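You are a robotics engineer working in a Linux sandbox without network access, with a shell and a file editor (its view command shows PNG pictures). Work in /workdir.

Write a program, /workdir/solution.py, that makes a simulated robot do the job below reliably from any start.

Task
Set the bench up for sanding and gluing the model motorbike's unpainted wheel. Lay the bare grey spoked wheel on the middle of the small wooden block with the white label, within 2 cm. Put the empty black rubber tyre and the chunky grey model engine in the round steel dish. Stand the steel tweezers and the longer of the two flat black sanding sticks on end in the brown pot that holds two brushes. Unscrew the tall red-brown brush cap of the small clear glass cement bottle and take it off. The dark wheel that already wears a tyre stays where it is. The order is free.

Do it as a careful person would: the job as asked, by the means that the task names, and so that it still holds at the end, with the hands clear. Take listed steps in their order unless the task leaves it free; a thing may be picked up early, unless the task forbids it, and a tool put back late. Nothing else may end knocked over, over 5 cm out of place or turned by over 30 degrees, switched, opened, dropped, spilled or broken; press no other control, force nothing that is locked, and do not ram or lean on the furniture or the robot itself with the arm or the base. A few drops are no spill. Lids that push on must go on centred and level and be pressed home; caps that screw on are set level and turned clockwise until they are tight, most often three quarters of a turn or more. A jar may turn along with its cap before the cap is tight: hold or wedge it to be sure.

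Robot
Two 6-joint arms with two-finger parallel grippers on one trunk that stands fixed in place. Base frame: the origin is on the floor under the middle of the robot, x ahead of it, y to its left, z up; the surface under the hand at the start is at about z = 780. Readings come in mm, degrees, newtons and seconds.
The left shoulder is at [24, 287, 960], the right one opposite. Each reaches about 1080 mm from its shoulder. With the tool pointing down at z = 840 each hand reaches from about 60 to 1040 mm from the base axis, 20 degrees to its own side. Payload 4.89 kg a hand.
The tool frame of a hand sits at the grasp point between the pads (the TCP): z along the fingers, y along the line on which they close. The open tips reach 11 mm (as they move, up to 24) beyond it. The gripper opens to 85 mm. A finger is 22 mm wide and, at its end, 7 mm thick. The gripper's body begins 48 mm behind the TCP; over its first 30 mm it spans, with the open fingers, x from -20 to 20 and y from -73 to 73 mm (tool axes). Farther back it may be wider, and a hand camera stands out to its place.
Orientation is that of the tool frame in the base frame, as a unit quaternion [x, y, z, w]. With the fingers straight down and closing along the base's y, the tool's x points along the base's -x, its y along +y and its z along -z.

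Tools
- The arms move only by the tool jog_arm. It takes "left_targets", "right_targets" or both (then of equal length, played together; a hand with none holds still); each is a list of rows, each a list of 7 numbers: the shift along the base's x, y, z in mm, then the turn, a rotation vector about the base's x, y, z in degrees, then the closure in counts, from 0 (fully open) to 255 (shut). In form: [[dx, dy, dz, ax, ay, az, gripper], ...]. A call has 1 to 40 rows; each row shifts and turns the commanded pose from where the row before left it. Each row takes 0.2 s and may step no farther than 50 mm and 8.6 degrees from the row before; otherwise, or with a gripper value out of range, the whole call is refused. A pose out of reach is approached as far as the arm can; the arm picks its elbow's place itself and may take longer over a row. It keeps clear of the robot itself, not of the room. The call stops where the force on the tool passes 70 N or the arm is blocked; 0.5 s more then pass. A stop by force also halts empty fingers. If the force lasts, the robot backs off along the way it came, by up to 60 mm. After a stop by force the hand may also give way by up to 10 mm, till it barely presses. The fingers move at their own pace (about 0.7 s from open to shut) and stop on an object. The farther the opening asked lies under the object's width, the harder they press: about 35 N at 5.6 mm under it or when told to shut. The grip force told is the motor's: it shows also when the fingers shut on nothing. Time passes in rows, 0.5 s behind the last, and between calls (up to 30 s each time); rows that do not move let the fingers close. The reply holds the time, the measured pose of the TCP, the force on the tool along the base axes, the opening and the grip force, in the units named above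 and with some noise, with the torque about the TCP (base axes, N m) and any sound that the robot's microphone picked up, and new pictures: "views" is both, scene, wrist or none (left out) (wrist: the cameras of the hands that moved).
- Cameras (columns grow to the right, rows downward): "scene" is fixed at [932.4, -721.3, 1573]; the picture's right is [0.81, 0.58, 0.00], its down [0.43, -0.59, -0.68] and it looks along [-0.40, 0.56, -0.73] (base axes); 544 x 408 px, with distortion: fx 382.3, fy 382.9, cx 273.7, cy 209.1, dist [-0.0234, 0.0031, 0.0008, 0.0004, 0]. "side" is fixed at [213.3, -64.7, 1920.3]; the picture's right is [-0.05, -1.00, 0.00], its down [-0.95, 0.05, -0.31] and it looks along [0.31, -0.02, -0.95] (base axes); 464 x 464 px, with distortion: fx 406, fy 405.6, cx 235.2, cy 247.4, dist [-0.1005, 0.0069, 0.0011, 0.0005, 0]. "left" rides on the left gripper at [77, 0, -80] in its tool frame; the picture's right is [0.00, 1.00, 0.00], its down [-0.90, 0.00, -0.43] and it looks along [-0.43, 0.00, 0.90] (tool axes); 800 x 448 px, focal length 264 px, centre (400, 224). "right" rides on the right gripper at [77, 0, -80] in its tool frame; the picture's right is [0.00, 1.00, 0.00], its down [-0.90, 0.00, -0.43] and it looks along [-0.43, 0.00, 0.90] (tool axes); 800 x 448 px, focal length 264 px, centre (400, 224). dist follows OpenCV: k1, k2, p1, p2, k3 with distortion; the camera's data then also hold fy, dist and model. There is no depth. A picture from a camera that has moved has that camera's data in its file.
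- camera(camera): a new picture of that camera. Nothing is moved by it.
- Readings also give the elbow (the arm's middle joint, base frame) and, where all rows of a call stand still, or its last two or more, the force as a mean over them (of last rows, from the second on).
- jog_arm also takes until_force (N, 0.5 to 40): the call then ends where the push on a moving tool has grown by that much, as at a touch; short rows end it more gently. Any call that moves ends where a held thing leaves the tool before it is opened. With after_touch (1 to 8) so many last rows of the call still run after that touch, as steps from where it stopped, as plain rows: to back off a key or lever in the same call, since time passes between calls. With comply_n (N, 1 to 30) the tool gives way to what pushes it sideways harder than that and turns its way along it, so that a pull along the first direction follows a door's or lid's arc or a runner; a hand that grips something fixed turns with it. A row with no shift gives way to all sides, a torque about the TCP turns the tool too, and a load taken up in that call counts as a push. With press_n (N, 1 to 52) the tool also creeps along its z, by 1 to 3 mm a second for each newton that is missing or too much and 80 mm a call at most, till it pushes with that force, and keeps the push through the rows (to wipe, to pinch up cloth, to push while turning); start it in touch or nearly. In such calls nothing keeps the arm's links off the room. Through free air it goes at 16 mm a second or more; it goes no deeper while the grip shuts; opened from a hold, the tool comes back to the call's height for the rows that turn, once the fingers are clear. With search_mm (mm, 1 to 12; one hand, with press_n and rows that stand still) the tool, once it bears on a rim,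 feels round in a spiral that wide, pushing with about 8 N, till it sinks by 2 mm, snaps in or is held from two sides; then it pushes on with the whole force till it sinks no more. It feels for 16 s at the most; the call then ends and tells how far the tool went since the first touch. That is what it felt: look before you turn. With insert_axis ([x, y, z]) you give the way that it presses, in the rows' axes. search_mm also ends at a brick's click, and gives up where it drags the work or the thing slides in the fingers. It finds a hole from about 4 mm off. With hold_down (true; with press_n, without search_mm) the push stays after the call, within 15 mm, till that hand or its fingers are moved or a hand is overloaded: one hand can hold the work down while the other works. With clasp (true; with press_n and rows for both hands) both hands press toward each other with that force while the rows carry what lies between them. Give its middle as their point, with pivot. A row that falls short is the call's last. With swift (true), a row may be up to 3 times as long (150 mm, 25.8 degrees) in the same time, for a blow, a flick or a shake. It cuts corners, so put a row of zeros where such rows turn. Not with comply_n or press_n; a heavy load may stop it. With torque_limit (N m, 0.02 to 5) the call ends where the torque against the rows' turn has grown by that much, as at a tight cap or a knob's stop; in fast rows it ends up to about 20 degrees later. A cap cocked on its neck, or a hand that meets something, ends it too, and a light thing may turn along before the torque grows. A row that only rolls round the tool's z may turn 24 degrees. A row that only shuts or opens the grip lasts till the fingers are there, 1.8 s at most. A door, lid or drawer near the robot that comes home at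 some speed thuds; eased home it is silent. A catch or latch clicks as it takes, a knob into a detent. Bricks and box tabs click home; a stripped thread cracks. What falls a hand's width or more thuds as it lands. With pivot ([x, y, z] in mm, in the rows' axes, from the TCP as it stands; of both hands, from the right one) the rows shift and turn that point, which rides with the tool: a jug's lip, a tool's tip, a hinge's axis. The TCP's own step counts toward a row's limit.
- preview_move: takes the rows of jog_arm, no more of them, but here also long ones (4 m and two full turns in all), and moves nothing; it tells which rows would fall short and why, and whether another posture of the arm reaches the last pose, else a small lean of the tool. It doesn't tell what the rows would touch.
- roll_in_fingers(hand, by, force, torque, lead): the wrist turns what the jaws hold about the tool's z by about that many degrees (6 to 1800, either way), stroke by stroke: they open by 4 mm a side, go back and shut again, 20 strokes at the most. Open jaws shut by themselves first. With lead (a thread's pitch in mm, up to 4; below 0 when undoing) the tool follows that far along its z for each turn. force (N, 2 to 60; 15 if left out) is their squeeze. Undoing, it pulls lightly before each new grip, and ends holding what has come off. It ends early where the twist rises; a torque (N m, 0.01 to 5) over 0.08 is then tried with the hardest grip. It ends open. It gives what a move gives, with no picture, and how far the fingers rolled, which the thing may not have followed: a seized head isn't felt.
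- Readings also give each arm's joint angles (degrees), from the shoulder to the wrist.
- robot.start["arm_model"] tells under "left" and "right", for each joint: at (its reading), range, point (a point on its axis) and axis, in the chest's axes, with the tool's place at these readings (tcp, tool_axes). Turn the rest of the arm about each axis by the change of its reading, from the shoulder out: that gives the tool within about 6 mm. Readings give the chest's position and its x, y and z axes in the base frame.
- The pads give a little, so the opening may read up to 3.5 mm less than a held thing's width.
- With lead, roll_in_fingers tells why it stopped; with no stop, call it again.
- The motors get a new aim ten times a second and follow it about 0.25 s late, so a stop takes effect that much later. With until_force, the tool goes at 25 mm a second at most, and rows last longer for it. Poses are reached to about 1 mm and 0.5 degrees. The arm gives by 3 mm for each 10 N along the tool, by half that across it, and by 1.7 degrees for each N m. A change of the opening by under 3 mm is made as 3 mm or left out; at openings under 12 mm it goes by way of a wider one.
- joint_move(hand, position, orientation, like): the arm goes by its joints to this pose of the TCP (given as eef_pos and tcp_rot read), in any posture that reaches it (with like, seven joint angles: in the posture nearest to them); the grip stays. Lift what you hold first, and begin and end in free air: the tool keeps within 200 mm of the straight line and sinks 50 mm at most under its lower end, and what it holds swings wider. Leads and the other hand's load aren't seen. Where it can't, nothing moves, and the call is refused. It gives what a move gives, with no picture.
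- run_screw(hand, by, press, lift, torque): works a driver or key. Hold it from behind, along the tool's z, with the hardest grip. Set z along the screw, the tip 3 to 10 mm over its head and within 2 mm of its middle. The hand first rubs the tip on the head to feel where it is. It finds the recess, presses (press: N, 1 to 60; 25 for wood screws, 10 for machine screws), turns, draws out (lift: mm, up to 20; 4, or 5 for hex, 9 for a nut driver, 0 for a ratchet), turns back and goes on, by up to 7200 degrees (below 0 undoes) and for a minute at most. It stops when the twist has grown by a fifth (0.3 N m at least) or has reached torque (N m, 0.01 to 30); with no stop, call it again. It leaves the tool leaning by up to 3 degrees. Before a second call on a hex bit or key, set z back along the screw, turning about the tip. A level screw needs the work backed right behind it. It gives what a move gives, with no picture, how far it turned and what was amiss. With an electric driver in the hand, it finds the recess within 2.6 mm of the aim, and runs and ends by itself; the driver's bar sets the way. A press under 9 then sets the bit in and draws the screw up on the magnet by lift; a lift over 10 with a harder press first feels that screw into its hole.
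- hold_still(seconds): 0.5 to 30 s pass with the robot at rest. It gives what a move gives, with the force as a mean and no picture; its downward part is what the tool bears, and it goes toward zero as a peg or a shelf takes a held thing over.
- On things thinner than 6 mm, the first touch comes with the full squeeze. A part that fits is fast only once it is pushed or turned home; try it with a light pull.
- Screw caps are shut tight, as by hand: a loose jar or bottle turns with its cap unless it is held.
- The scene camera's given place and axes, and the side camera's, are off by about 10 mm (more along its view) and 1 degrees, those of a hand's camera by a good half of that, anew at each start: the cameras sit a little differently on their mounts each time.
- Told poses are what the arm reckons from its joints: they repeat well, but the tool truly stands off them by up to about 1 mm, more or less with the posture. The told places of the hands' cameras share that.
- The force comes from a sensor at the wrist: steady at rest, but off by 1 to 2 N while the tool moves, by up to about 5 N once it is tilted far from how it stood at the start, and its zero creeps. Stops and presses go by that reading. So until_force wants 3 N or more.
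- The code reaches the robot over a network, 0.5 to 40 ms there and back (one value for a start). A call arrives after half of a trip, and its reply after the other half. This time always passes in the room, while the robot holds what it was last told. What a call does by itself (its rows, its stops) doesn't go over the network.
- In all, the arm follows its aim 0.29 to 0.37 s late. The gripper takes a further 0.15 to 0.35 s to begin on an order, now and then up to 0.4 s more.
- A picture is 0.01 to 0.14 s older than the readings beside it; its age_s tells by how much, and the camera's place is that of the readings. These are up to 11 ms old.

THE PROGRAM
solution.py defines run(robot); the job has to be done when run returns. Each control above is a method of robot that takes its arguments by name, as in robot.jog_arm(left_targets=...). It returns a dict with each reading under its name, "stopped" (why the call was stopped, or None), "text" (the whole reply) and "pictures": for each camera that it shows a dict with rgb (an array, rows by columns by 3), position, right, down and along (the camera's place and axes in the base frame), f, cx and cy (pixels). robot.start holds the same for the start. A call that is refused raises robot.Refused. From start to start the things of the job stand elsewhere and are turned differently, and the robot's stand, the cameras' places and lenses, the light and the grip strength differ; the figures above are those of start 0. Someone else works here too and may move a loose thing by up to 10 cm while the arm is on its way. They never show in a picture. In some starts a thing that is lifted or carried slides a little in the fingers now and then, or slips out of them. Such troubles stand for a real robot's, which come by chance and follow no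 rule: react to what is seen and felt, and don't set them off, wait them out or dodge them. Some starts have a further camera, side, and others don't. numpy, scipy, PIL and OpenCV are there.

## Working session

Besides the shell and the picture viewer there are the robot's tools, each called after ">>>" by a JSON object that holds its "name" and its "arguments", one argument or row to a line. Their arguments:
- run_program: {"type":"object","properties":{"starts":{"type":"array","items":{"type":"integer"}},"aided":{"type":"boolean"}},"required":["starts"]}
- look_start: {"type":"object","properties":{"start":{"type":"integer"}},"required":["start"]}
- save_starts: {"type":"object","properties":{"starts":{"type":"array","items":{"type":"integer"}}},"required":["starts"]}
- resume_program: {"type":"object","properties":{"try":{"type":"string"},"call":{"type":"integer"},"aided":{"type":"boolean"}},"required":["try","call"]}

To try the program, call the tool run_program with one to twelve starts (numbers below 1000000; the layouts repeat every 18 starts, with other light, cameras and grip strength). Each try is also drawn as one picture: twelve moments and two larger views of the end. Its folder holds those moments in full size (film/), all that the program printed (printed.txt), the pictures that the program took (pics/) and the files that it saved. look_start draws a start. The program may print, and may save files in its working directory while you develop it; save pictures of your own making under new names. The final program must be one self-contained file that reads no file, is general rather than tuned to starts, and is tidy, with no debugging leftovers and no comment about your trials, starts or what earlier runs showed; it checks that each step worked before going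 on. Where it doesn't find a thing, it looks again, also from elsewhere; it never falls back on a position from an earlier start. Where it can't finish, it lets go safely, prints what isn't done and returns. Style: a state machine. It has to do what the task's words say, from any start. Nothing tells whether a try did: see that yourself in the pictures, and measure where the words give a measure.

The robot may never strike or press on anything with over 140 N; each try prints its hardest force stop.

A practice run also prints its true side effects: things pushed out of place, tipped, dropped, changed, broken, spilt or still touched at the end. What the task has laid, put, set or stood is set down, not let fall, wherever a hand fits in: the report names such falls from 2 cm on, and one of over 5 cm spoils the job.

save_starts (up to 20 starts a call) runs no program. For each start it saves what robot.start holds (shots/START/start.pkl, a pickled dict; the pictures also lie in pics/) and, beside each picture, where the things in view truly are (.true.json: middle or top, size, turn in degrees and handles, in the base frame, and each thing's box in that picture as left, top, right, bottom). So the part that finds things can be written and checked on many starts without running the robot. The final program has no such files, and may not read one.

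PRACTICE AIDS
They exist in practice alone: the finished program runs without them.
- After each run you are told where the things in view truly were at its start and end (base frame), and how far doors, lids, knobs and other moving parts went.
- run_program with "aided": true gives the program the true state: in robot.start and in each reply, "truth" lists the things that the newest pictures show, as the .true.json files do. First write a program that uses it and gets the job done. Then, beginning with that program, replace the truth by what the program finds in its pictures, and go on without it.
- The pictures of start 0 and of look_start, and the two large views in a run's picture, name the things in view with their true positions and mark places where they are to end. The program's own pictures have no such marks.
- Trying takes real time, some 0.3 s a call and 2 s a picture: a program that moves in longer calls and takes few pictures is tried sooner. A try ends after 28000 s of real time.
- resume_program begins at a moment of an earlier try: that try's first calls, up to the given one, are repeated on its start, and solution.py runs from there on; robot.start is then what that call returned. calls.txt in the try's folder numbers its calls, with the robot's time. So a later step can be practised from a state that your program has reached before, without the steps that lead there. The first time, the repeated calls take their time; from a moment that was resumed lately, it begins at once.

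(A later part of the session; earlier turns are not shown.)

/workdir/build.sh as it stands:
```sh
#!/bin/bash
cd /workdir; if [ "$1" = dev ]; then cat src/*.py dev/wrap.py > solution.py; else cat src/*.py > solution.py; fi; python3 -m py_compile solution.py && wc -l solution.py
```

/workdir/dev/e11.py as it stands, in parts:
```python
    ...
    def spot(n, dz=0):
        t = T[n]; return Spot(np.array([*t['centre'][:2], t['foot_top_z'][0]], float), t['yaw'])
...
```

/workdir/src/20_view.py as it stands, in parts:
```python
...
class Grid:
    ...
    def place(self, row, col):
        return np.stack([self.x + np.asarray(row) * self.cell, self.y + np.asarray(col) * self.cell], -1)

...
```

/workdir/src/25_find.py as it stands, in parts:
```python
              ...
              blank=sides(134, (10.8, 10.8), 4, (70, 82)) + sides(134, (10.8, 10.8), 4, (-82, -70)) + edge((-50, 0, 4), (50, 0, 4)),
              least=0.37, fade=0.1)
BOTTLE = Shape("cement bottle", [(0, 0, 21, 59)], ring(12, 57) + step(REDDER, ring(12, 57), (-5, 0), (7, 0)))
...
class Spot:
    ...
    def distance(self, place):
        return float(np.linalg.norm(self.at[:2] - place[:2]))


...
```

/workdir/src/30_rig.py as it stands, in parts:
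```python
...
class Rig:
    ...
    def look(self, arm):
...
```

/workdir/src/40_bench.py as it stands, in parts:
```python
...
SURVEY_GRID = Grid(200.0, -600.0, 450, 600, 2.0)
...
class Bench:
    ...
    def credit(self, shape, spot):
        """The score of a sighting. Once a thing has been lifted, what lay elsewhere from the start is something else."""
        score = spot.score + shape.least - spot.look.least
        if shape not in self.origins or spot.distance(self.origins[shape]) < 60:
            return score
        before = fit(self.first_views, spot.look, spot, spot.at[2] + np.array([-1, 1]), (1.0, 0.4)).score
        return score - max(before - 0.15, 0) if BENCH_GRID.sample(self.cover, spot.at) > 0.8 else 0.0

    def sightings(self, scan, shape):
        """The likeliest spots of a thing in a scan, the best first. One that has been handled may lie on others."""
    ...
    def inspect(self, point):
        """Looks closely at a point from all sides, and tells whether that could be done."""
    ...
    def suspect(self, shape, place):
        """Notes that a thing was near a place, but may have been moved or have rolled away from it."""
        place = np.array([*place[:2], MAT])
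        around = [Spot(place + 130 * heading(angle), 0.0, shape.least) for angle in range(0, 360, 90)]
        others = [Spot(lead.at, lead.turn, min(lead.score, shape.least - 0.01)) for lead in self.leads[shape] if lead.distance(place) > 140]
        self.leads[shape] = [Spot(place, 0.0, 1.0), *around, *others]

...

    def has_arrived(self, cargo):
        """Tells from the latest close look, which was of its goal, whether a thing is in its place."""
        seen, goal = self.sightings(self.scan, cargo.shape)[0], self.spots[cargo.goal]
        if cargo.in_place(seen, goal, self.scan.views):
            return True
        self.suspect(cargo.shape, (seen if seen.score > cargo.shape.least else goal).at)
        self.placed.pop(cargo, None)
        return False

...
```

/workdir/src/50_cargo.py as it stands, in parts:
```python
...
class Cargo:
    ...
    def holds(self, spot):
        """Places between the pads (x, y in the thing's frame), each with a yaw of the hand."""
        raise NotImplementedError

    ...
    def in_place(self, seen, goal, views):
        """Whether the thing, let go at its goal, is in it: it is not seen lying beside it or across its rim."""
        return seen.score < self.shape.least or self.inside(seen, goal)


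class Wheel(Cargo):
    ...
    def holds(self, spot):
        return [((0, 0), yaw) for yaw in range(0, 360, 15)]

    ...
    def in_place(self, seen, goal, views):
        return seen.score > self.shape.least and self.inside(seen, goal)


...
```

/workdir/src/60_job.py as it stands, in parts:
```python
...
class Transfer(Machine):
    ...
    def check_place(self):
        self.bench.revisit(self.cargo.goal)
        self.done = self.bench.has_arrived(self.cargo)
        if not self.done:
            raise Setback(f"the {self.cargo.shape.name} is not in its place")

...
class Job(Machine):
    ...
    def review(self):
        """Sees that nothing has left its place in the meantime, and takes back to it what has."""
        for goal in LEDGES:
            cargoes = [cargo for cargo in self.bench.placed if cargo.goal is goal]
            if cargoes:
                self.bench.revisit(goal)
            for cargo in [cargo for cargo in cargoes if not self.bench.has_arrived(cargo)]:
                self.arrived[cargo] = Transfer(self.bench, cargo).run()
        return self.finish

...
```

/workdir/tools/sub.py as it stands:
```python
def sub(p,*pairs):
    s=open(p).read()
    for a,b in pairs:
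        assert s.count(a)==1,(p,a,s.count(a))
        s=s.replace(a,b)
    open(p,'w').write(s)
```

```bash
cd /workdir; python3 - <<'E'
import sys; sys.path.insert(0,'tools')
from sub import sub
sub('src/40_bench.py',('''    def has_arrived(self, cargo):
        """Tells from the latest close look, which was of its goal, whether a thing is in its place."""
        seen, goal = self.sightings(self.scan, cargo.shape)[0], self.spots[cargo.goal]
        if cargo.in_place(seen, goal, self.scan.views):
            return True
        self.suspect(cargo.shape, (seen if seen.score > cargo.shape.least else goal).at)
''','''    def has_arrived(self, cargo, scan):
        """Tells from a close look at its goal whether a thing is in its place. What seems to lie aside gets a look of its own."""
        shape, goal = cargo.shape, self.spots[cargo.goal]
        seen = self.sightings(scan, shape)[0]
        if seen.score >= shape.least and seen.distance(goal.at) > 60 and self.inspect(seen.at):
            seen = next((spot for spot in self.sightings(self.scan, shape) if spot.distance(seen.at) < 60), replace(seen, score=0.0))
        if cargo.in_place(seen, goal, scan.views):
            return True
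        self.suspect(shape, (seen if seen.score >= shape.least else goal).at)
'''),
('''        score = spot.score + shape.least - spot.look.least
''','''        score = spot.score + shape.least - spot.look.least if SURVEY_GRID.holds(spot.at) else 0.0
'''))
sub('src/60_job.py',('self.done = self.bench.has_arrived(self.cargo)','self.done = self.bench.has_arrived(self.cargo, self.bench.scan)'),
('''            for cargo in [cargo for cargo in cargoes if not self.bench.has_arrived(cargo)]:
''','''            scan = self.bench.scan
            for cargo in [cargo for cargo in cargoes if not self.bench.has_arrived(cargo, scan)]:
'''))
sub('src/25_find.py',('least=0.37, fade=0.1)','least=0.37, fade=0.08)'))
E
grep -n "has_arrived\|in_place" dev/wrap.py; ./build.sh dev; sed -n 1,200p dev/wrap.py | cut -c1-220; sed -n '/start:wheel/,/start:engine/p' runs/034_start170/log.txt | cut -c1-220
```

```text
68:        patch(cls, 'in_place', lambda c, out, found, goal, views: print(f"      in_place {c.shape.name} {out} " + f"{(found.at - goal.at).round()}{found.score:.2f}"))
2015 solution.py


# ======== development logging ========
import pickle, sys, time, traceback
NAMES={'wheel':'grey spoked wheel','tyre':'black rubber tyre','engine':'grey model engine','tweezers':'steel tweezers','sanding stick':'broad sanding stick','cement bottle':'glass cement bottle','wooden block':'wooden di
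np.set_printoptions(suppress=True, precision=1, linewidth=200)
import builtins
LOG = open('log.txt', 'w'); CALLS = open('replies.txt', 'w')
def print(*a, **k):
    line = ' '.join(str(x) for x in a); LOG.write(line + '\n'); LOG.flush()
    if not line.startswith((' ', '[')) or line.startswith('      !'): builtins.print(line[:200])
class Proxy:
    def __init__(s, robot):
        s.r, s.start, s.Refused, s.T, s.n, s.t, s.views, s.tag = robot, robot.start, robot.Refused, {}, 0, 0, [], ''
        s.note(robot.start); s.armed = False
    def note(s, rep):
        s.t = rep.get('t', s.t)
        for t in rep.get('truth') or []:
            p = t.get('centre') or t.get('top')
            if p is None: continue
            o = s.T.get(t['name'])
            if o is not None:
                q = o.get('centre') or o.get('top')
                if np.linalg.norm(np.subtract(p, q)) > 3 and t['name'] not in ('tweezer leg', 'dish'): print(f"      ~{s.n} {t['name']} {np.array(q)} -> {np.array(p)} yaw {o.get('yaw')}->{t.get('yaw')}")
            s.T[t['name']] = t
    def __getattr__(s, name):
        def call(**k):
            drop = name == 'jog_arm' and s.armed and s.tag.split(':')[0] in ('carry', 'lay_cap') and s.holder() + '_targets' in k and len(k[s.holder() + '_targets']) > 6
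            if drop:
                key = s.holder() + '_targets'; rows = [list(r) for r in k[key]]; at = int(RNG.integers(2, len(rows) - 1)); rows = rows[:at + 1]
                for r in rows[max(at - 1, 0):]: r[6] = max(r[6] - 55, 0)
                k = {key: rows}; s.armed = False; print(f"      DROP at row {at}")
            rep = getattr(s.r, name)(**k); s.n += 1; s.note(rep)
            if drop: rep['stopped'] = 'the held thing left the tool (injected)'
            CALLS.write(f"== {s.n} {name} {s.tag}\n{rep.get('text', '')}\n")
            if rep.get('stopped') and 'as was asked' not in rep['stopped']: print(f"      ! call {s.n}: {rep['stopped']}")
            extra = [l for l in rep.get('text', '').split('\n') if 'sound' in l.lower() or 'thud' in l.lower()]
            if extra: print(f"      ! call {s.n}: {extra}")
            return rep
        return call
    def err(s, shape, spot):
        t = s.T.get(NAMES[shape.name]) if shape.name != 'steel dish' else s.T.get('dish')
        if t is None: return ''
        c = np.array((t.get('centre') or t.get('top'))[:2]); yaw = t.get('yaw', 0)
        if shape is ENGINE: c = c + 7.2 * heading(yaw)[:2] + 1.3 * heading(yaw + 90)[:2]
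        if shape is TWEEZERS: c = c - 2 * heading(yaw + 90)[:2]
        return f"err {spot.at[:2] - c} turn {wrap(spot.turn - yaw) if shape.turnable else 0:.0f}"
def patch(cls, name, after):
    if not hasattr(cls, name): return
    old = getattr(cls, name)
    def new(self, *a, **k):
        out = old(self, *a, **k); after(self, out, *a); return out
    setattr(cls, name, new)
def run(robot):
    P = Proxy(robot); t0 = time.time()
    def keep(rig, v, arm):
        d = {k: x for k, x in vars(v).items() if k not in ('tone', 'ink', 'edges', 'grain', 'free', 'rgb')}
        P.views.append(dict(view=d, rgb=v.rgb, call=P.n, tag=P.tag, pose=arm.pose.copy(), load=arm.load.copy(), opening=float(rig.reading(arm, 'opening')), truth=dict(P.T))); v.log = d
    patch(Rig, 'look', keep)
    patch(View, 'remount', lambda v, *a: hasattr(v, 'log') and v.log.update(eye=v.eye, axes=v.axes))
    patch(Rig, 'feel', lambda rig, out, arm, *a: print(f"      feel {out if out is None else round(out, 1)} at {arm.pose}"))
    for c in (Cargo, Tyre): patch(c, 'seize', lambda c, out, rig, arm: print(f"      squeeze {rig.reading(arm, 'opening')} {rig.reading(arm, 'grip_force')}"))
    patch(Bench, 'note', lambda b, out, shape, c, *a: print(f"      look {shape.name} at {c[:2]}: " + ' '.join(f"{l.at[:2].round()}{l.score:.2f}{'c' if l.close else ''}{'F' if l.look is FLAT_TWEEZERS else ''}" for l in b
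    patch(Bench, 'locate', lambda b, out, shape, *a: print(f"      located {shape.name} {out.at} {out.turn:.0f} s {out.score:.2f} {P.err(shape, out)}"))
    patch(Bench, 'inspect', lambda b, out, p, *a: sys._getframe(2).f_code.co_name == 'explore' and print(f"      explore {p} {out}"))
    patch(Stick, 'droop', lambda c, out, *a: print(f"      droop {out}"))
    def show_found(cls):
        patch(cls, 'in_place', lambda c, out, found, goal, views: print(f"      in_place {c.shape.name} {out} " + f"{(found.at - goal.at).round()}{found.score:.2f}"))
    show_found(Wheel); show_found(Cargo); show_found(Tyre)
    patch(Transfer, 'plan_seat', lambda j, out, *a: print(f"      seat {j.seat.pose} off {j.seat.offset} m {j.seat.merit:.1f}"))
    patch(Uncapping, 'hold_bottle', lambda j, out: print(f"      holder {j.holder.name} {j.yaw:.0f} turner {j.middle:.0f}"))
    patch(Uncapping, 'pull_on_bottle', lambda j, out: print(f"      pull {out}"))
    patch(Bench, 'survey', lambda b, out, shapes, *a: print(f"      lamp {b.rig.lamp} true {P.T.get('lamp head', {}).get('centre')} mounts {b.rig.mounts}\n" + '\n'.join(f"      {s.name}: " + ' '.join(f"{l.at[:2].round()}
    patch(Transfer, 'start', lambda j, out: j.grasp and print(f"      grasp {j.arm.name} {j.grasp.pose}"))
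    def trace(cls, name):
        old = getattr(cls, name)
        def new(self):
            P.tag = ('survey' if name == 'search' or (cls is Job and name == 'start') else name) + ':' + (self.cargo.shape.name if cls is Transfer else 'cap' if cls is Uncapping else '')
            print(f"[{P.n} t{P.t:.0f} r{time.time() - t0:.0f}] {P.tag}", flush=True); return old(self)
        new.__name__ = name; setattr(cls, name, new)
    for cls in (Job, Transfer, Uncapping):
        for name in STATES:
            if hasattr(cls, name): trace(cls, name)
    try:
        job = Job(P); P.holder = lambda: 'left' if len(job.rig.left.load) else 'right'
        drops, moves = dict(DROPS), dict(MOVES)
        def arm_drop(name):
            P.armed = drops.get(name, 0) > 0; drops[name] = drops.get(name, 0) - 1
        patch(Transfer, 'take', lambda j, out: arm_drop(j.cargo.shape.name))
        patch(Uncapping, 'release_bottle', lambda j, out: arm_drop('cap'))
        old_locate = Bench.locate
        def locate(b, shape):
            spot = old_locate(b, shape); due = moves.get(shape.name, 0) > 0 and (shape not in LEDGES or P.tag.startswith('carry'))
            if due:
                moves[shape.name] -= 1; shift = RNG.uniform(25, 100) * heading(RNG.uniform(0, 360)); spot.at = spot.at + shift; b.shape_relief(); print(f"      MOVE {shape.name} {shift}")
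            return spot
        Bench.locate = locate
        old_carry = Transfer.carry
        def carry(j):
            name = j.cargo.shape.name
            if scatter.get(name, 0) > 0 and j.holding():
                scatter[name] -= 1; j.setbacks = 0; j.failed = []
                for _ in range(30):
                    to = np.array([RNG.uniform(350, 850), RNG.uniform(-280, 280), 800, j.arm.pose[3] + RNG.uniform(-50, 50), j.arm.pose[4] + RNG.uniform(0, 30)])
                    to = raised(j.rig.above(j.arm, to), RNG.uniform(0, 70))
                    if min(s.distance(to) for k, s in j.bench.spots.items() if k in (POT, DISH, BOTTLE)) < 90: continue
                    with suppress(NoWay):
                        j.rig.travel(j.arm, to); j.rig.grip(j.arm, j.cargo.gape + 10); print(f"      SCATTER at {to}")
                        raise Setback('injected')
            return old_carry(j)
        carry.__name__ = 'carry'; Transfer.carry = carry; scatter = dict(SCATTER)
        if ONLY:
            job.waiting = [c for c in job.waiting if c.shape.name in ONLY]
            if 'cap' not in ONLY: job.uncap = job.finish
        job.run(); print(job.report())
    except Exception: traceback.print_exc(); print(traceback.format_exc())
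    CALLS.flush()
    pickle.dump(P.views, open('log.pkl', 'wb'))
    import resource; print(f"end calls {P.n} t {P.t:.0f} real {time.time() - t0:.0f} rss {resource.getrusage(0).ru_maxrss // 1024}")
ONLY = []
DROPS = {}
SCATTER = {}
MOVES = {}
RNG = np.random.default_rng()
STATES = 'start search approach take carry find_fallen set_down check_place hold_bottle reach_cap turn_cap lift_cap release_bottle lay_cap recover finish review give_up put_back check_cap'.split()
[85 t83 r192] start:wheel
      look wooden block at [547.  178.3]: [546. 180.]0.87c
      located wooden block [546.  179.9 779.9] -108 s 0.87 
      look wheel at [639.4 -72.4]: [640. -72.]0.55c
      located wheel [639.5 -72.2 780.1] 0 s 0.55 
      grasp left [639.5 -72.2 802.7 -75.    0. ]
[109 t131 r249] approach:wheel
[117 t145 r265] take:wheel
      feel 13.7 at [642.4 -72.  799.7 -74.8   0.1]
      squeeze 56.0 18.1
[123 t154 r290] carry:wheel
      located wooden block [546.  179.9 779.9] -108 s 0.87 
      seat [546.  179.9 818.5 -40.    0. ] off [0. 0. 0.] m 10.4
      ! call 125: stopped in row 5 (left hand): the held thing left the tool; the commanded pose is now the measured one
carry: the left hand was stopped: stopped in row 5 (left hand): the held thing left the tool; the commanded pose is now the measured one
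[125 t156 r296] recover:wheel
[127 t157 r299] find_fallen:wheel
      located wooden block [546.  179.9 779.9] -108 s 0.87 
      look wheel at [613.3  11.1]: [743.  11.]0.46 [613. 141.]0.46 [483.  11.]0.46 [ 613. -119.]0.46 [629. -32.]0.55c [628. -31.]0.45c
      located wheel [628.8 -32.4 780.5] 0 s 0.55 
[139 t165 r324] start:wheel
      located wooden block [546.  179.9 779.9] -108 s 0.87 
      located wheel [628.8 -32.4 780.5] 0 s 0.55 
      grasp left [628.8 -32.4 803.1 -60.    0. ]
[139 t165 r325] approach:wheel
[145 t173 r343] take:wheel
      feel 10.7 at [629.1 -32.3 797.4 -59.8   0. ]
      squeeze 56.0 17.6
[151 t182 r386] carry:wheel
      located wooden block [546.  179.9 779.9] -108 s 0.87 
      seat [546.  179.9 818.5 -40.    0. ] off [0. 0. 0.] m 10.7
[156 t187 r396] set_down:wheel
      feel 9.6 at [545.3 179.6 819.1 -40.1  -0.1]
[159 t193 r405] check_place:wheel
      look wooden block at [546.  179.9]: [676. 180.]0.50 [546. 310.]0.50 [416. 180.]0.50 [546.  50.]0.50 [547. 179.]0.79c
      located wooden block [547.3 178.7 779.9] -108 s 0.79 
      in_place wheel True [-1.  1. 17.]0.78
[171 t201 r421] start:engine
```

```bash
cd /workdir; sed -i "s/^ONLY = .*/ONLY = ['tweezers', 'sanding stick']/; s/^SCATTER = .*/SCATTER = {'tweezers': 5, 'sanding stick': 2}/" dev/wrap.py; ./build.sh dev; tail -7 solution.py | cut -c1-100
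```

```text
2015 solution.py
    import resource; print(f"end calls {P.n} t {P.t:.0f} real {time.time() - t0:.0f} rss {resource.g
ONLY = ['tweezers', 'sanding stick']
DROPS = {}
SCATTER = {'tweezers': 5, 'sanding stick': 2}
MOVES = {}
RNG = np.random.default_rng()
STATES = 'start search approach take carry find_fallen set_down check_place hold_bottle reach_cap tu
```

>>> {"name": "run_program", "arguments": {
  "starts": [110,113,119],
  "aided": true
}}

```text
start 110: the program ran to its end; ended at 1110 s after 866 calls; force stops 0; side effects: none; picture: runs/035_start110/film.png
truly, at the start (base frame, mm): grey spoked wheel middle [830.0, 176.0, 791.0], turned -75.0 degrees; wooden display base middle [490.0, 409.0, 789.0], turned 140.0 degrees; black rubber tyre middle [837.0, 322.0, 790.0]; dish top [362.0, 248.0, 794.0], turned 100.0 degrees; grey model engine middle [586.0, 163.0, 793.0], turned 94.0 degrees; steel tweezers middle [775.0, 103.0, 788.0], turned -176.0 degrees; brush pot middle [406.0, -198.0, 822.0], turned -5.0 degrees; broad sanding stick middle [852.0, -100.0, 785.0], turned -154.0 degrees; glass cement bottle middle [879.0, 12.0, 806.0], turned -94.0 degrees; lamp head middle [790.0, 618.0, 1173.0], turned to 0.0 degrees (shut -25.0, open 45.0); timer dial middle [625.0, -185.0, 828.0], turned to 0.0 degrees (shut 0.0, open 355.0); green paint brush middle [423.0, -189.0, 848.0], turned 86.0 degrees; white paint brush middle [422.0, -210.0, 848.0], turned 85.0 degrees; kitchen timer middle [625.0, -185.0, 797.0], turned -90.0 degrees; right mouse button middle [706.0, -85.0, 810.0], turned to -0.0 degrees (shut 0.0, open 2.0); black computer mouse middle [680.0, -69.0, 801.0], turned -87.0 degrees
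truly, at the end (base frame, mm): grey spoked wheel middle [831.0, 168.0, 791.0], turned -74.0 degrees; wooden display base middle [490.0, 409.0, 789.0], turned 140.0 degrees; black rubber tyre middle [837.0, 322.0, 790.0]; dish top [362.0, 248.0, 794.0], turned 100.0 degrees; grey model engine middle [586.0, 163.0, 793.0], turned 94.0 degrees; steel tweezers middle [724.0, -151.0, 784.0], turned -152.0 degrees; brush pot middle [406.0, -198.0, 822.0], turned -5.0 degrees; broad sanding stick middle [408.0, -228.0, 855.0], turned -91.0 degrees; glass cement bottle middle [879.0, 12.0, 806.0], turned -94.0 degrees; wooden stirrer middle [607.0, 755.0, 781.0], turned -88.0 degrees; yellow paint brush middle [642.0, 740.0, 782.0], turned -96.0 degrees
truly, parts that move: lamp head turns from -25 (shut) to 45 (open) degrees: 0 at the start, 0 to 0 on the way, 0 at the end; timer dial turns from 0 (shut) to 355 (open) degrees: 0 at the start, 0 to 0 on the way, 0 at the end; right mouse button turns from 0 (shut) to 2 (open) degrees: -0 at the start, -0 to -0 on the way, -0 at the end; left mouse button turns from 0 (shut) to 2 (open) degrees: -0 at the start, -0 to -0 on the way, -0 at the end; tweezer leg turns from 0 (shut) to 6 (open) degrees: -0 at the start, -0 to 6.5 on the way, -0 at the end; scroll wheel turns from 0 (shut) to 360 (open) degrees: 0 at the start, 0 to 0 on the way, 0 at the end; nipper handle turns from 0 (shut) to 18 (open) degrees: -0 at the start, -0 to -0 on the way, -0 at the end; turntable switch turns from 0 (shut) to 24 (open) degrees: -0 at the start, -0 to -0 on the way, -0 at the end
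      ! call 124: ['heard: thud']
carry: injected
carry: injected
new: a finger came down on something beside the tweezers
new: a finger came down on something beside the tweezers
carry: injected
carry: injected
find_fallen: the tweezers is not to be seen
start: the tweezers is not to be seen
start: the tweezers is not to be seen
start: the tweezers is not to be seen
start: the tweezers is not to be seen
carry: injected
carry: injected
Not done: the wheel is not at the wooden block; the engine is not at the steel dish; the tyre is not at the steel dish; the tweezers is not at the brush pot; the cap is not off the bottle
end calls 866 t 1110 real 1939 rss 1090

start 113: the program ran to its end; ended at 1270 s after 913 calls; force stops 0; side effects: engine tipped; bracket tipped; stand plate tipped; bracket was pushed out of place; instructions was pushed out of place; picture: runs/035_start113/film.png
truly, at the start (base frame, mm): grey spoked wheel middle [780.0, 76.0, 791.0], turned -75.0 degrees; wooden display base middle [471.0, 448.0, 789.0], turned 155.0 degrees; black rubber tyre middle [787.0, 222.0, 790.0]; dish top [351.0, 37.0, 794.0], turned -102.0 degrees; grey model engine middle [671.0, 135.0, 796.0], turned -133.0 degrees; steel tweezers middle [726.0, -13.0, 788.0], turned -155.0 degrees; brush pot middle [408.0, -106.0, 822.0], turned -104.0 degrees; broad sanding stick middle [802.0, -200.0, 785.0], turned -154.0 degrees; glass cement bottle middle [829.0, -88.0, 806.0], turned -94.0 degrees; green paint brush middle [414.0, -125.0, 848.0], turned -14.0 degrees; white paint brush middle [393.0, -119.0, 848.0], turned -15.0 degrees; timer dial middle [575.0, -285.0, 828.0], turned to 0.0 degrees (shut 0.0, open 355.0); left mouse button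 middle [653.0, -150.0, 810.0], turned to -0.0 degrees (shut 0.0, open 2.0); right mouse button middle [656.0, -185.0, 810.0], turned to -0.0 degrees (shut 0.0, open 2.0); black computer mouse middle [630.0, -169.0, 801.0], turned -87.0 degrees; kitchen timer middle [575.0, -285.0, 797.0], turned -90.0 degrees
truly, at the end (base frame, mm): grey spoked wheel middle [780.0, 91.0, 790.0], turned -113.0 degrees; wooden display base middle [471.0, 448.0, 789.0], turned 155.0 degrees; black rubber tyre middle [786.0, 222.0, 790.0]; dish top [351.0, 37.0, 794.0], turned -102.0 degrees; grey model engine middle [475.0, 336.0, 793.0], turned 176.0 degrees; steel tweezers middle [694.0, 84.0, 783.0], turned 98.0 degrees; brush pot middle [408.0, -106.0, 822.0], turned -104.0 degrees; broad sanding stick middle [434.0, -116.0, 855.0], turned -36.0 degrees; glass cement bottle middle [829.0, -88.0, 806.0], turned -94.0 degrees; wooden stirrer middle [557.0, 655.0, 781.0], turned -88.0 degrees; yellow paint brush middle [592.0, 640.0, 782.0], turned -96.0 degrees; blue paint brush middle [631.0, 665.0, 783.0], turned -85.0 degrees; pencil middle [600.0, -525.0, 784.0], turned -2.0 degrees; magnifying glass middle [650.0, -650.0, 789.0], turned -20.0 degrees; red paint brush middle [666.0, 655.0, 782.0], turned -92.0 degrees
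truly, parts that move: timer dial turns from 0 (shut) to 355 (open) degrees: 0 at the start, 0 to 0 on the way, 0 at the end; left mouse button turns from 0 (shut) to 2 (open) degrees: -0 at the start, -0 to -0 on the way, -0 at the end; right mouse button turns from 0 (shut) to 2 (open) degrees: -0 at the start, -0 to -0 on the way, -0 at the end; lamp head turns from -25 (shut) to 45 (open) degrees: 0 at the start, 0 to 0 on the way, 0 at the end; tweezer leg turns from 0 (shut) to 6 (open) degrees: -0 at the start, -0 to 6.3 on the way, -0 at the end; scroll wheel turns from 0 (shut) to 360 (open) degrees: 0 at the start, 0 to 0 on the way, 0 at the end; nipper handle turns from 0 (shut) to 18 (open) degrees: -0 at the start, -0 to -0 on the way, -0 at the end
carry: injected
new: the fingers did not shut on the tweezers
new: the fingers did not shut on the tweezers
new: the fingers did not shut on the tweezers
carry: injected
carry: the tweezers has left the fingers
      ! call 283: ['heard: thud']
carry: injected
new: the fingers did not shut on the tweezers
new: the fingers did not shut on the tweezers
      ! call 355: stopped in row 4 (right hand): the held thing left the tool; the commanded pose is now the measured one
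new: the right hand was stopped: stopped in row 4 (right hand): the held thing left the tool; the commanded pose is now the measured one
      ! call 382: ['heard: thud']
carry: injected
      ! call 411: ['heard: thud']
carry: injected
new: the fingers did not shut on the tweezers
new: the fingers did not shut on the tweezers
new: the fingers did not shut on the tweezers
new: the fingers did not shut on the tweezers
new: the fingers did not shut on the tweezers
new: the fingers did not shut on the tweezers
new: the fingers did not shut on the tweezers
new: the fingers did not shut on the tweezers
new: the fingers did not shut on the tweezers
new: the fingers did not shut on the tweezers
new: the fingers did not shut on the tweezers
new: the fingers did not shut on the tweezers
      ! call 830: ['heard: thud']
carry: injected
      ! call 859: ['heard: thud']
carry: injected
Not done: the wheel is not at the wooden block; the engine is not at the steel dish; the tyre is not at the steel dish; the tweezers is not at the brush pot; the cap is not off the bottle
end calls 913 t 1270 real 2432 rss 879

start 119: the program ran to its end; ended at 670 s after 531 calls; force stops 0; side effects: none; picture: runs/035_start119/film.png
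truly, at the start (base frame, mm): grey spoked wheel middle [696.0, -25.0, 791.0], turned 0.0 degrees; wooden display base middle [360.0, 302.0, 789.0], turned 25.0 degrees; black rubber tyre middle [737.0, 222.0, 790.0]; dish top [247.0, 92.0, 794.0], turned 38.0 degrees; grey model engine middle [496.0, 19.0, 793.0], turned -124.0 degrees; steel tweezers middle [661.0, 66.0, 788.0], turned 75.0 degrees; brush pot middle [399.0, -375.0, 822.0], turned -51.0 degrees; broad sanding stick middle [752.0, -200.0, 785.0], turned -154.0 degrees; glass cement bottle middle [779.0, -88.0, 806.0], turned -94.0 degrees; instruction sheet middle [607.0, 75.0, 783.0], its own corners [[452.0, 168.0, 780.0], [467.0, -39.0, 780.0], [761.0, -18.0, 783.0], [746.0, 189.0, 784.0]], 100% lying open; narrow sprue middle [648.0, 307.0, 787.0], turned -90.0 degrees; tweezer leg middle [664.0, 57.0, 788.0], turned to -0.0 degrees (shut 0.0, open 6.0); lamp head middle [690.0, 518.0, 1173.0], turned to 0.0 degrees (shut -25.0, open 45.0); timer dial middle [525.0, -285.0, 828.0], turned to 0.0 degrees (shut 0.0, open 355.0); long black tubing middle [782.0, 184.0, 784.0]; curved black tubing middle [711.0, 21.0, 784.0]
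truly, at the end (base frame, mm): grey spoked wheel middle [696.0, -26.0, 791.0], turned 0.0 degrees; wooden display base middle [360.0, 302.0, 789.0], turned 25.0 degrees; black rubber tyre middle [737.0, 222.0, 790.0]; dish top [247.0, 92.0, 794.0], turned 38.0 degrees; grey model engine middle [496.0, 19.0, 793.0], turned -124.0 degrees; steel tweezers middle [382.0, -399.0, 840.0], turned -101.0 degrees; brush pot middle [401.0, -376.0, 822.0], turned -49.0 degrees; broad sanding stick middle [420.0, -353.0, 855.0], turned 58.0 degrees; glass cement bottle middle [779.0, -88.0, 806.0], turned -94.0 degrees; wooden stirrer middle [507.0, 655.0, 781.0], turned -88.0 degrees; yellow paint brush middle [542.0, 640.0, 782.0], turned -96.0 degrees; blue paint brush middle [581.0, 665.0, 783.0], turned -85.0 degrees; tweezer leg middle [384.0, -392.0, 833.0], turned to -0.0 degrees (shut 0.0, open 6.0); white paint brush middle [406.0, -393.0, 847.0], turned 36.0 degrees; pencil middle [550.0, -525.0, 784.0], turned -2.0 degrees; green paint brush middle [419.0, -381.0, 847.0], turned 46.0 degrees
truly, parts that move: tweezer leg turns from 0 (shut) to 6 (open) degrees: -0 at the start, -0 to 1 on the way, -0 at the end; lamp head turns from -25 (shut) to 45 (open) degrees: 0 at the start, 0 to 0 on the way, 0 at the end; timer dial turns from 0 (shut) to 355 (open) degrees: 0 at the start, 0 to 0 on the way, 0 at the end; left mouse button turns from 0 (shut) to 2 (open) degrees: -0 at the start, -0 to -0 on the way, -0 at the end; right mouse button turns from 0 (shut) to 2 (open) degrees: -0 at the start, -0 to -0 on the way, -0 at the end; scroll wheel turns from 0 (shut) to 360 (open) degrees: 0 at the start, -0.6 to 0 on the way, -0.6 at the end; nipper handle turns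 from 0 (shut) to 18 (open) degrees: -0 at the start, -0 to -0 on the way, -0 at the end; turntable switch turns from 0 (shut) to 24 (open) degrees: -0 at the start, -0 to -0 on the way, -0 at the end
      ! call 123: stopped in row 5 (left hand): the held thing left the tool; the commanded pose is now the measured one
carry: the left hand was stopped: stopped in row 5 (left hand): the held thing left the tool; the commanded pose is now the measured one
carry: injected
carry: injected
carry: injected
carry: injected
new: the fingers did not shut on the tweezers
new: the fingers did not shut on the tweezers
carry: injected
      ! call 431: ['heard: thud']
carry: injected
approach: the sanding stick is no longer where it was
Not done: the wheel is not at the wooden block; the engine is not at the steel dish; the tyre is not at the steel dish; the cap is not off the bottle
end calls 531 t 670 real 1089 rss 686
```

```bash
cd /workdir; grep -v "^\[.*\(recover\|approach\)\|located brush\|seat \[\|look brush" runs/035_start113/log.txt | cut -c1-190 | sed -n 12,175p
```

```text
[85 t89 r195] start:tweezers
      look tweezers at [718.9 -10.7]: [ 743. -521.]0.46 [1041. -307.]0.42 [437. 384.]0.42 [689. 289.]0.41 [ 736. -277.]0.36 [429. 486.]0.33 [722.  -9.]0.57c [725.  -6.]0.52c [850.  52.]0.35 
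      located tweezers [722.1  -8.8 782.9] -154 s 0.57 err [-3.   2.4] turn 1
      grasp left [761.2  10.4 811.2  26.2 -30. ]
[117 t151 r265] take:tweezers
      feel 10.9 at [763.5  10.6 810.2  26.  -29.9]
      ~120 steel tweezers [726. -13. 788.] -> [725. -10. 788.] yaw -155.0->-155.0
      squeeze 3.6 44.4
      ~121 steel tweezers [725. -10. 788.] -> [725. -11. 803.] yaw -155.0->-155.0
      ~123 steel tweezers [725. -11. 803.] -> [638. 135. 870.] yaw -155.0->-176.0
      ~124 steel tweezers [638. 135. 870.] -> [697. 117. 790.] yaw -176.0->-155.0
      SCATTER at [671.  140.7 907.3   4.6 -11.9]
carry: injected
[126 t163 r303] find_fallen:tweezers
      look tweezers at [638.4 138. ]: [768. 138.]0.48 [638. 268.]0.48 [508. 138.]0.48 [638.   8.]0.48 [697. 118.]0.64F [695. 118.]0.53F [693. 289.]0.48F [692. 114.]0.42c [688. 113.]0.40c [51
      look tweezers at [696.7 117.5]: [692. 114.]0.42c [688. 113.]0.40c [638. 268.]0.48 [508. 138.]0.48 [638.   8.]0.48 [693. 289.]0.48F [511. 117.]0.39F [688. 281.]0.36F [697. 117.]0.67cF [
      located tweezers [697.2 117.4 782.9] -155 s 0.67 err [ 1.1 -1.4] turn 0
[150 t181 r346] start:tweezers
      located tweezers [697.2 117.4 782.9] -155 s 0.67 err [ 1.1 -1.4] turn 0
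      grasp left [736.6 136.  811.2  25.3 -30. ]
[156 t191 r358] take:tweezers
      feel 10.6 at [737.  135.8 810.1  25.5 -30.2]
      ~159 grey spoked wheel [780.  75. 791.] -> [780.  79. 791.] yaw -75.0->-75.0
      ~159 curved black tubing [760.  21. 784.] -> [762.  24. 785.] yaw None->None
      ~159 tiny black bracket [642.  68. 785.] -> [639.  71. 785.] yaw -83.0->-85.0
      squeeze 0.0 35.2
new: the fingers did not shut on the tweezers
      ~160 tiny black bracket [639.  71. 785.] -> [639.  74. 786.] yaw -85.0->-103.0
[161 t198 r394] start:tweezers
      look tweezers at [697.2 117.4]: [827. 117.]0.48 [697. 247.]0.48 [567. 117.]0.48 [697. -13.]0.48 [638. 268.]0.47 [508. 138.]0.47 [693. 289.]0.47 [511. 117.]0.39 [688. 281.]0.36 [698. 11
      located tweezers [697.8 114.1 783.5] -152 s 0.62 err [ 1.8 -1.6] turn -0
      grasp left [739.  135.8 810.9  27.8 -40. ]
[179 t217 r424] take:tweezers
      feel 10.4 at [739.2 135.8 809.6  27.8 -39.9]
      ~182 grey spoked wheel [780.  78. 791.] -> [782.  81. 791.] yaw -75.0->-85.0
      ~182 grey model engine [670. 137. 796.] -> [668. 144. 796.] yaw -139.0->-146.0
      ~182 grey engine plate [787.  37. 785.] -> [803.  51. 785.] yaw -91.0->-68.0
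      squeeze 0.0 35.1
new: the fingers did not shut on the tweezers
      ~183 grey model engine [668. 144. 796.] -> [665. 142. 799.] yaw -146.0->-148.0
      ~183 steel tweezers [697. 112. 790.] -> [694. 111. 791.] yaw -151.0->-153.0
      ~183 curved black tubing [764.  23. 786.] -> [763.  23. 790.] yaw None->None
[184 t224 r475] start:tweezers
      ~186 tiny black bracket [639.  73. 786.] -> [635.  59. 785.] yaw -105.0->69.0
      look tweezers at [697.8 114.1]: [828. 114.]0.48 [698. 244.]0.48 [568. 114.]0.48 [698. -16.]0.48 [638. 268.]0.47 [508. 138.]0.47 [693. 289.]0.47 [511. 117.]0.39 [688. 281.]0.36 [761. -1
      located tweezers [694.4 111.2 782.6] -153 s 0.64 err [ 1.3 -1.6] turn 0
      grasp left [733.2 131.2 810.9  27.3 -30. ]
[202 t246 r512] take:tweezers
      ~203 curved black tubing [763.  23. 791.] -> [778.  33. 789.] yaw None->None
      feel 11.0 at [734.2 131.4 810.1  27.  -30.2]
      ~205 grey spoked wheel [781.  80. 791.] -> [781.  84. 791.] yaw -86.0->-91.0
      ~205 grey model engine [666. 142. 799.] -> [666. 143. 796.] yaw -150.0->-150.0
      ~205 steel tweezers [693. 111. 791.] -> [698. 104. 790.] yaw -152.0->-140.0
      ~205 grey engine plate [804.  50. 785.] -> [800.  50. 789.] yaw -70.0->-69.0
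      ~205 curved black tubing [778.  33. 789.] -> [759.  20. 786.] yaw None->None
      squeeze 0.0 35.7
new: the fingers did not shut on the tweezers
      ~206 curved black tubing [759.  20. 786.] -> [759.  21. 789.] yaw None->None
[207 t253 r559] start:tweezers
      look tweezers at [694.4 111.2]: [824. 111.]0.48 [694. 241.]0.48 [564. 111.]0.48 [694. -19.]0.48 [638. 268.]0.47 [508. 138.]0.47 [693. 289.]0.47 [511. 117.]0.39 [688. 281.]0.36 [761. -1
      located tweezers [697.9 104.8 783.6] -142 s 0.62 err [ 2.2 -0.8] turn -1
      grasp left [ 661.3   76.1  811.  -141.9  -40. ]
[225 t273 r600] take:tweezers
      feel 10.1 at [ 661.5   76.   809.4 -141.8  -39.8]
      squeeze 6.9 43.7
      ~229 grey model engine [666. 143. 796.] -> [665. 145. 801.] yaw -152.0->-151.0
      ~229 steel tweezers [697. 104. 791.] -> [697. 104. 806.] yaw -141.0->-141.0
      ~229 instruction sheet [656.  78. 784.] -> [656.  77. 789.] yaw None->None
      ~229 tiny black bracket [631.  59. 785.] -> [631.  58. 795.] yaw 63.0->64.0
      ~229 curved black tubing [758.  19. 790.] -> [757.  19. 795.] yaw None->None
      ~231 grey spoked wheel [783.  83. 792.] -> [780.  91. 790.] yaw -97.0->-113.0
      ~231 grey model engine [665. 145. 801.] -> [475. 336. 793.] yaw -151.0->175.0
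      ~231 steel tweezers [697. 104. 806.] -> [483. 249. 833.] yaw -141.0->-142.0
      ~231 tiny black bracket [631.  58. 795.] -> [430. 225. 835.] yaw 64.0->53.0
      ~231 instruction sheet [656.  77. 789.] -> [442. 222. 815.] yaw None->None
      ~232 steel tweezers [483. 249. 833.] -> [481. 239. 788.] yaw -142.0->-141.0
      ~232 tiny black bracket [430. 225. 835.] -> [442. 224. 782.] yaw 53.0->8.0
      ~232 instruction sheet [442. 222. 815.] -> [440. 212. 781.] yaw None->None
      SCATTER at [ 450.6  224.1  862.2 -142.4  -28.5]
carry: injected
[234 t287 r677] find_fallen:tweezers
      ~245 curved black tubing [757.  19. 795.] -> [763.  35. 784.] yaw None->None
      look tweezers at [482.3 248.6]: [612. 249.]0.48 [482. 379.]0.48 [352. 249.]0.48 [482. 119.]0.48 [482. 239.]0.62cF [462. 224.]0.38c
      located tweezers [482.  239.5 780.5] -142 s 0.62 err [ 2.3 -1.1] turn -1
[246 t297 r697] start:tweezers
      located tweezers [482.  239.5 780.5] -142 s 0.62 err [ 2.3 -1.1] turn -1
      grasp left [ 447.6  212.7  808.8 -142.1  -30. ]
[252 t311 r716] take:tweezers
      feel 11.2 at [ 446.5  212.6  808.2 -142.   -30.1]
      squeeze 6.9 44.0
      ~256 steel tweezers [481. 240. 788.] -> [481. 239. 800.] yaw -141.0->-138.0
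      ~256 tiny black bracket [442. 222. 782.] -> [440. 220. 790.] yaw 16.0->18.0
      ~256 instruction sheet [440. 212. 781.] -> [442. 211. 786.] yaw None->None
[256 t319 r751] carry:tweezers
carry: the tweezers has left the fingers
      ~257 steel tweezers [481. 239. 800.] -> [480. 239. 785.] yaw -138.0->-139.0
      ~257 tiny black bracket [440. 220. 790.] -> [439. 220. 782.] yaw 18.0->15.0
      ~257 instruction sheet [442. 211. 786.] -> [442. 210. 781.] yaw None->None
[258 t321 r759] find_fallen:tweezers
      look tweezers at [482.  239.5]: [612. 239.]0.48 [482. 369.]0.48 [352. 239.]0.48 [482. 109.]0.48 [483. 236.]0.75c [482. 235.]0.48c [548. 122.]0.36F
      located tweezers [482.6 236.3 779. ] -139 s 0.75 err [ 3.9 -4.2] turn -0
[270 t333 r785] start:tweezers
      located tweezers [482.6 236.3 779. ] -139 s 0.75 err [ 3.9 -4.2] turn -0
      grasp left [515.5 264.8 807.3  40.9 -30. ]
[276 t345 r800] take:tweezers
      ~277 tiny black bracket [439. 220. 782.] -> [447. 214. 783.] yaw 15.0->-40.0
      feel 12.1 at [516.2 265.8 807.6  40.8 -30. ]
      squeeze 3.6 44.6
      ~280 steel tweezers [480. 238. 785.] -> [480. 238. 800.] yaw -139.0->-139.0
      ~282 steel tweezers [480. 238. 800.] -> [ 575. -241.  863.] yaw -139.0->-177.0
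      ~283 steel tweezers [ 575. -241.  863.] -> [ 621. -249.  780.] yaw -177.0->173.0
      ! call 283: ['heard: thud']
      SCATTER at [ 605.1 -243.1  904.9    2.3   -3.9]
carry: injected
[285 t359 r830] find_fallen:tweezers
      look tweezers at [ 578.4 -244.2]: [ 708. -244.]0.48 [ 578. -114.]0.48 [ 448. -244.]0.48 [ 578. -374.]0.48 [ 622. -249.]0.63cF [ 622. -249.]0.63cF [ 622. -249.]0.63cF [ 620. -250.]0.51c
      located tweezers [ 622.2 -249.2  779.9] 172 s 0.63 err [ 1.  -2.2] turn -0
[297 t367 r852] start:tweezers
      located tweezers [ 622.2 -249.2  779.9] 172 s 0.63 err [ 1.  -2.2] turn -0
      grasp right [ 665.5 -254.9  808.2   -7.5  -30. ]
[305 t386 r879] take:tweezers
      feel 10.5 at [ 667.8 -253.2  806.6   -7.5  -29.9]
      squeeze 0.0 34.4
new: the fingers did not shut on the tweezers
[310 t393 r890] start:tweezers
      look tweezers at [ 622.2 -249.2]: [ 752. -249.]0.48 [ 622. -119.]0.48 [ 492. -249.]0.48 [ 622. -379.]0.48 [ 578. -114.]0.47 [ 448. -244.]0.47 [ 620. -247.]0.68cF [ 626. -248.]0.45cF
      located tweezers [ 619.6 -247.4  779. ] 171 s 0.68 err [-1.7 -1.4] turn 0
      grasp right [ 665.6 -254.3  806.4   -8.5  -40. ]
[328 t415 r932] take:tweezers
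      feel 11.2 at [ 665.9 -254.8  805.9   -8.4  -40. ]
      squeeze 0.0 34.8
new: the fingers did not shut on the tweezers
      ~332 steel tweezers [ 621. -248.  780.] -> [ 621. -242.  784.] yaw 172.0->168.0
[333 t422 r943] start:tweezers
      look tweezers at [ 619.6 -247.4]: [ 750. -247.]0.48 [ 620. -117.]0.48 [ 490. -247.]0.48 [ 620. -377.]0.48 [ 448. -244.]0.47 [ 619. -236.]0.59c
      located tweezers [ 618.8 -236.5  780.5] 168 s 0.59 err [-2.6  3.6] turn 0
      grasp right [ 661.5 -245.5  808.8  -12.   -30. ]
[351 t445 r990] take:tweezers
      feel 9.3 at [ 661.3 -246.3  806.4  -11.9  -30. ]
      ~354 steel tweezers [ 621. -242.  784.] -> [ 622. -239.  785.] yaw 168.0->165.0
      squeeze 3.6 44.9
      ~355 steel tweezers [ 622. -239.  785.] -> [ 623. -243.  784.] yaw 165.0->166.0
      ! call 355: stopped in row 4 (right hand): the held thing left the tool; the commanded pose is now the measured one
new: the right hand was stopped: stopped in row 4 (right hand): the held thing left the tool; the commanded pose is now the measured one
[357 t453 r1004] find_fallen:tweezers
      look tweezers at [ 618.  -236.8]: [ 748. -237.]0.48 [ 618. -107.]0.48 [ 488. -237.]0.48 [ 618. -367.]0.48 [ 621. -238.]0.58c [ 621. -238.]0.58c [ 747. -133.]0.38F [ 747. -133.]0.38F
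      located tweezers [ 621.  -237.7  778. ] 166 s 0.58 err [-2.4  3.4] turn -0
[369 t460 r1029] start:tweezers
      located tweezers [ 621.  -237.7  778. ] 166 s 0.58 err [-2.4  3.4] turn -0
      grasp right [ 666.1 -249.3  805.4  -14.4  -40. ]
[375 t472 r1046] take:tweezers
      feel 11.9 at [ 666.3 -249.2  805.6  -14.5  -40. ]
      ~378 steel tweezers [ 623. -243.  784.] -> [ 623. -240.  785.] yaw 166.0->164.0
      squeeze 3.6 45.0
      ~379 steel tweezers [ 623. -240.  785.] -> [ 623. -240.  800.] yaw 164.0->164.0
      ~381 steel tweezers [ 623. -240.  800.] -> [504. 113. 858.] yaw 164.0->118.0
      ~382 steel tweezers [504. 113. 858.] -> [511.  97. 784.] yaw 118.0->122.0
      ~382 instruction sheet [441. 210. 781.] -> [442. 207. 781.] yaw None->None
      ! call 382: ['heard: thud']
      SCATTER at [519.   88.3 898.3 -60.3 -11.6]
carry: injected
[384 t486 r1067] find_fallen:tweezers
      ~390 tiny black bracket [446. 215. 783.] -> [447. 212. 784.] yaw 67.0->-65.0
      look tweezers at [505.2 112.5]: [635. 112.]0.48 [505. 242.]0.48 [375. 112.]0.48 [505. -18.]0.48 [512. 100.]0.75c [511. 100.]0.75c [509.  95.]0.42c [510.  97.]0.39c [506.  96.]0.38cF
```

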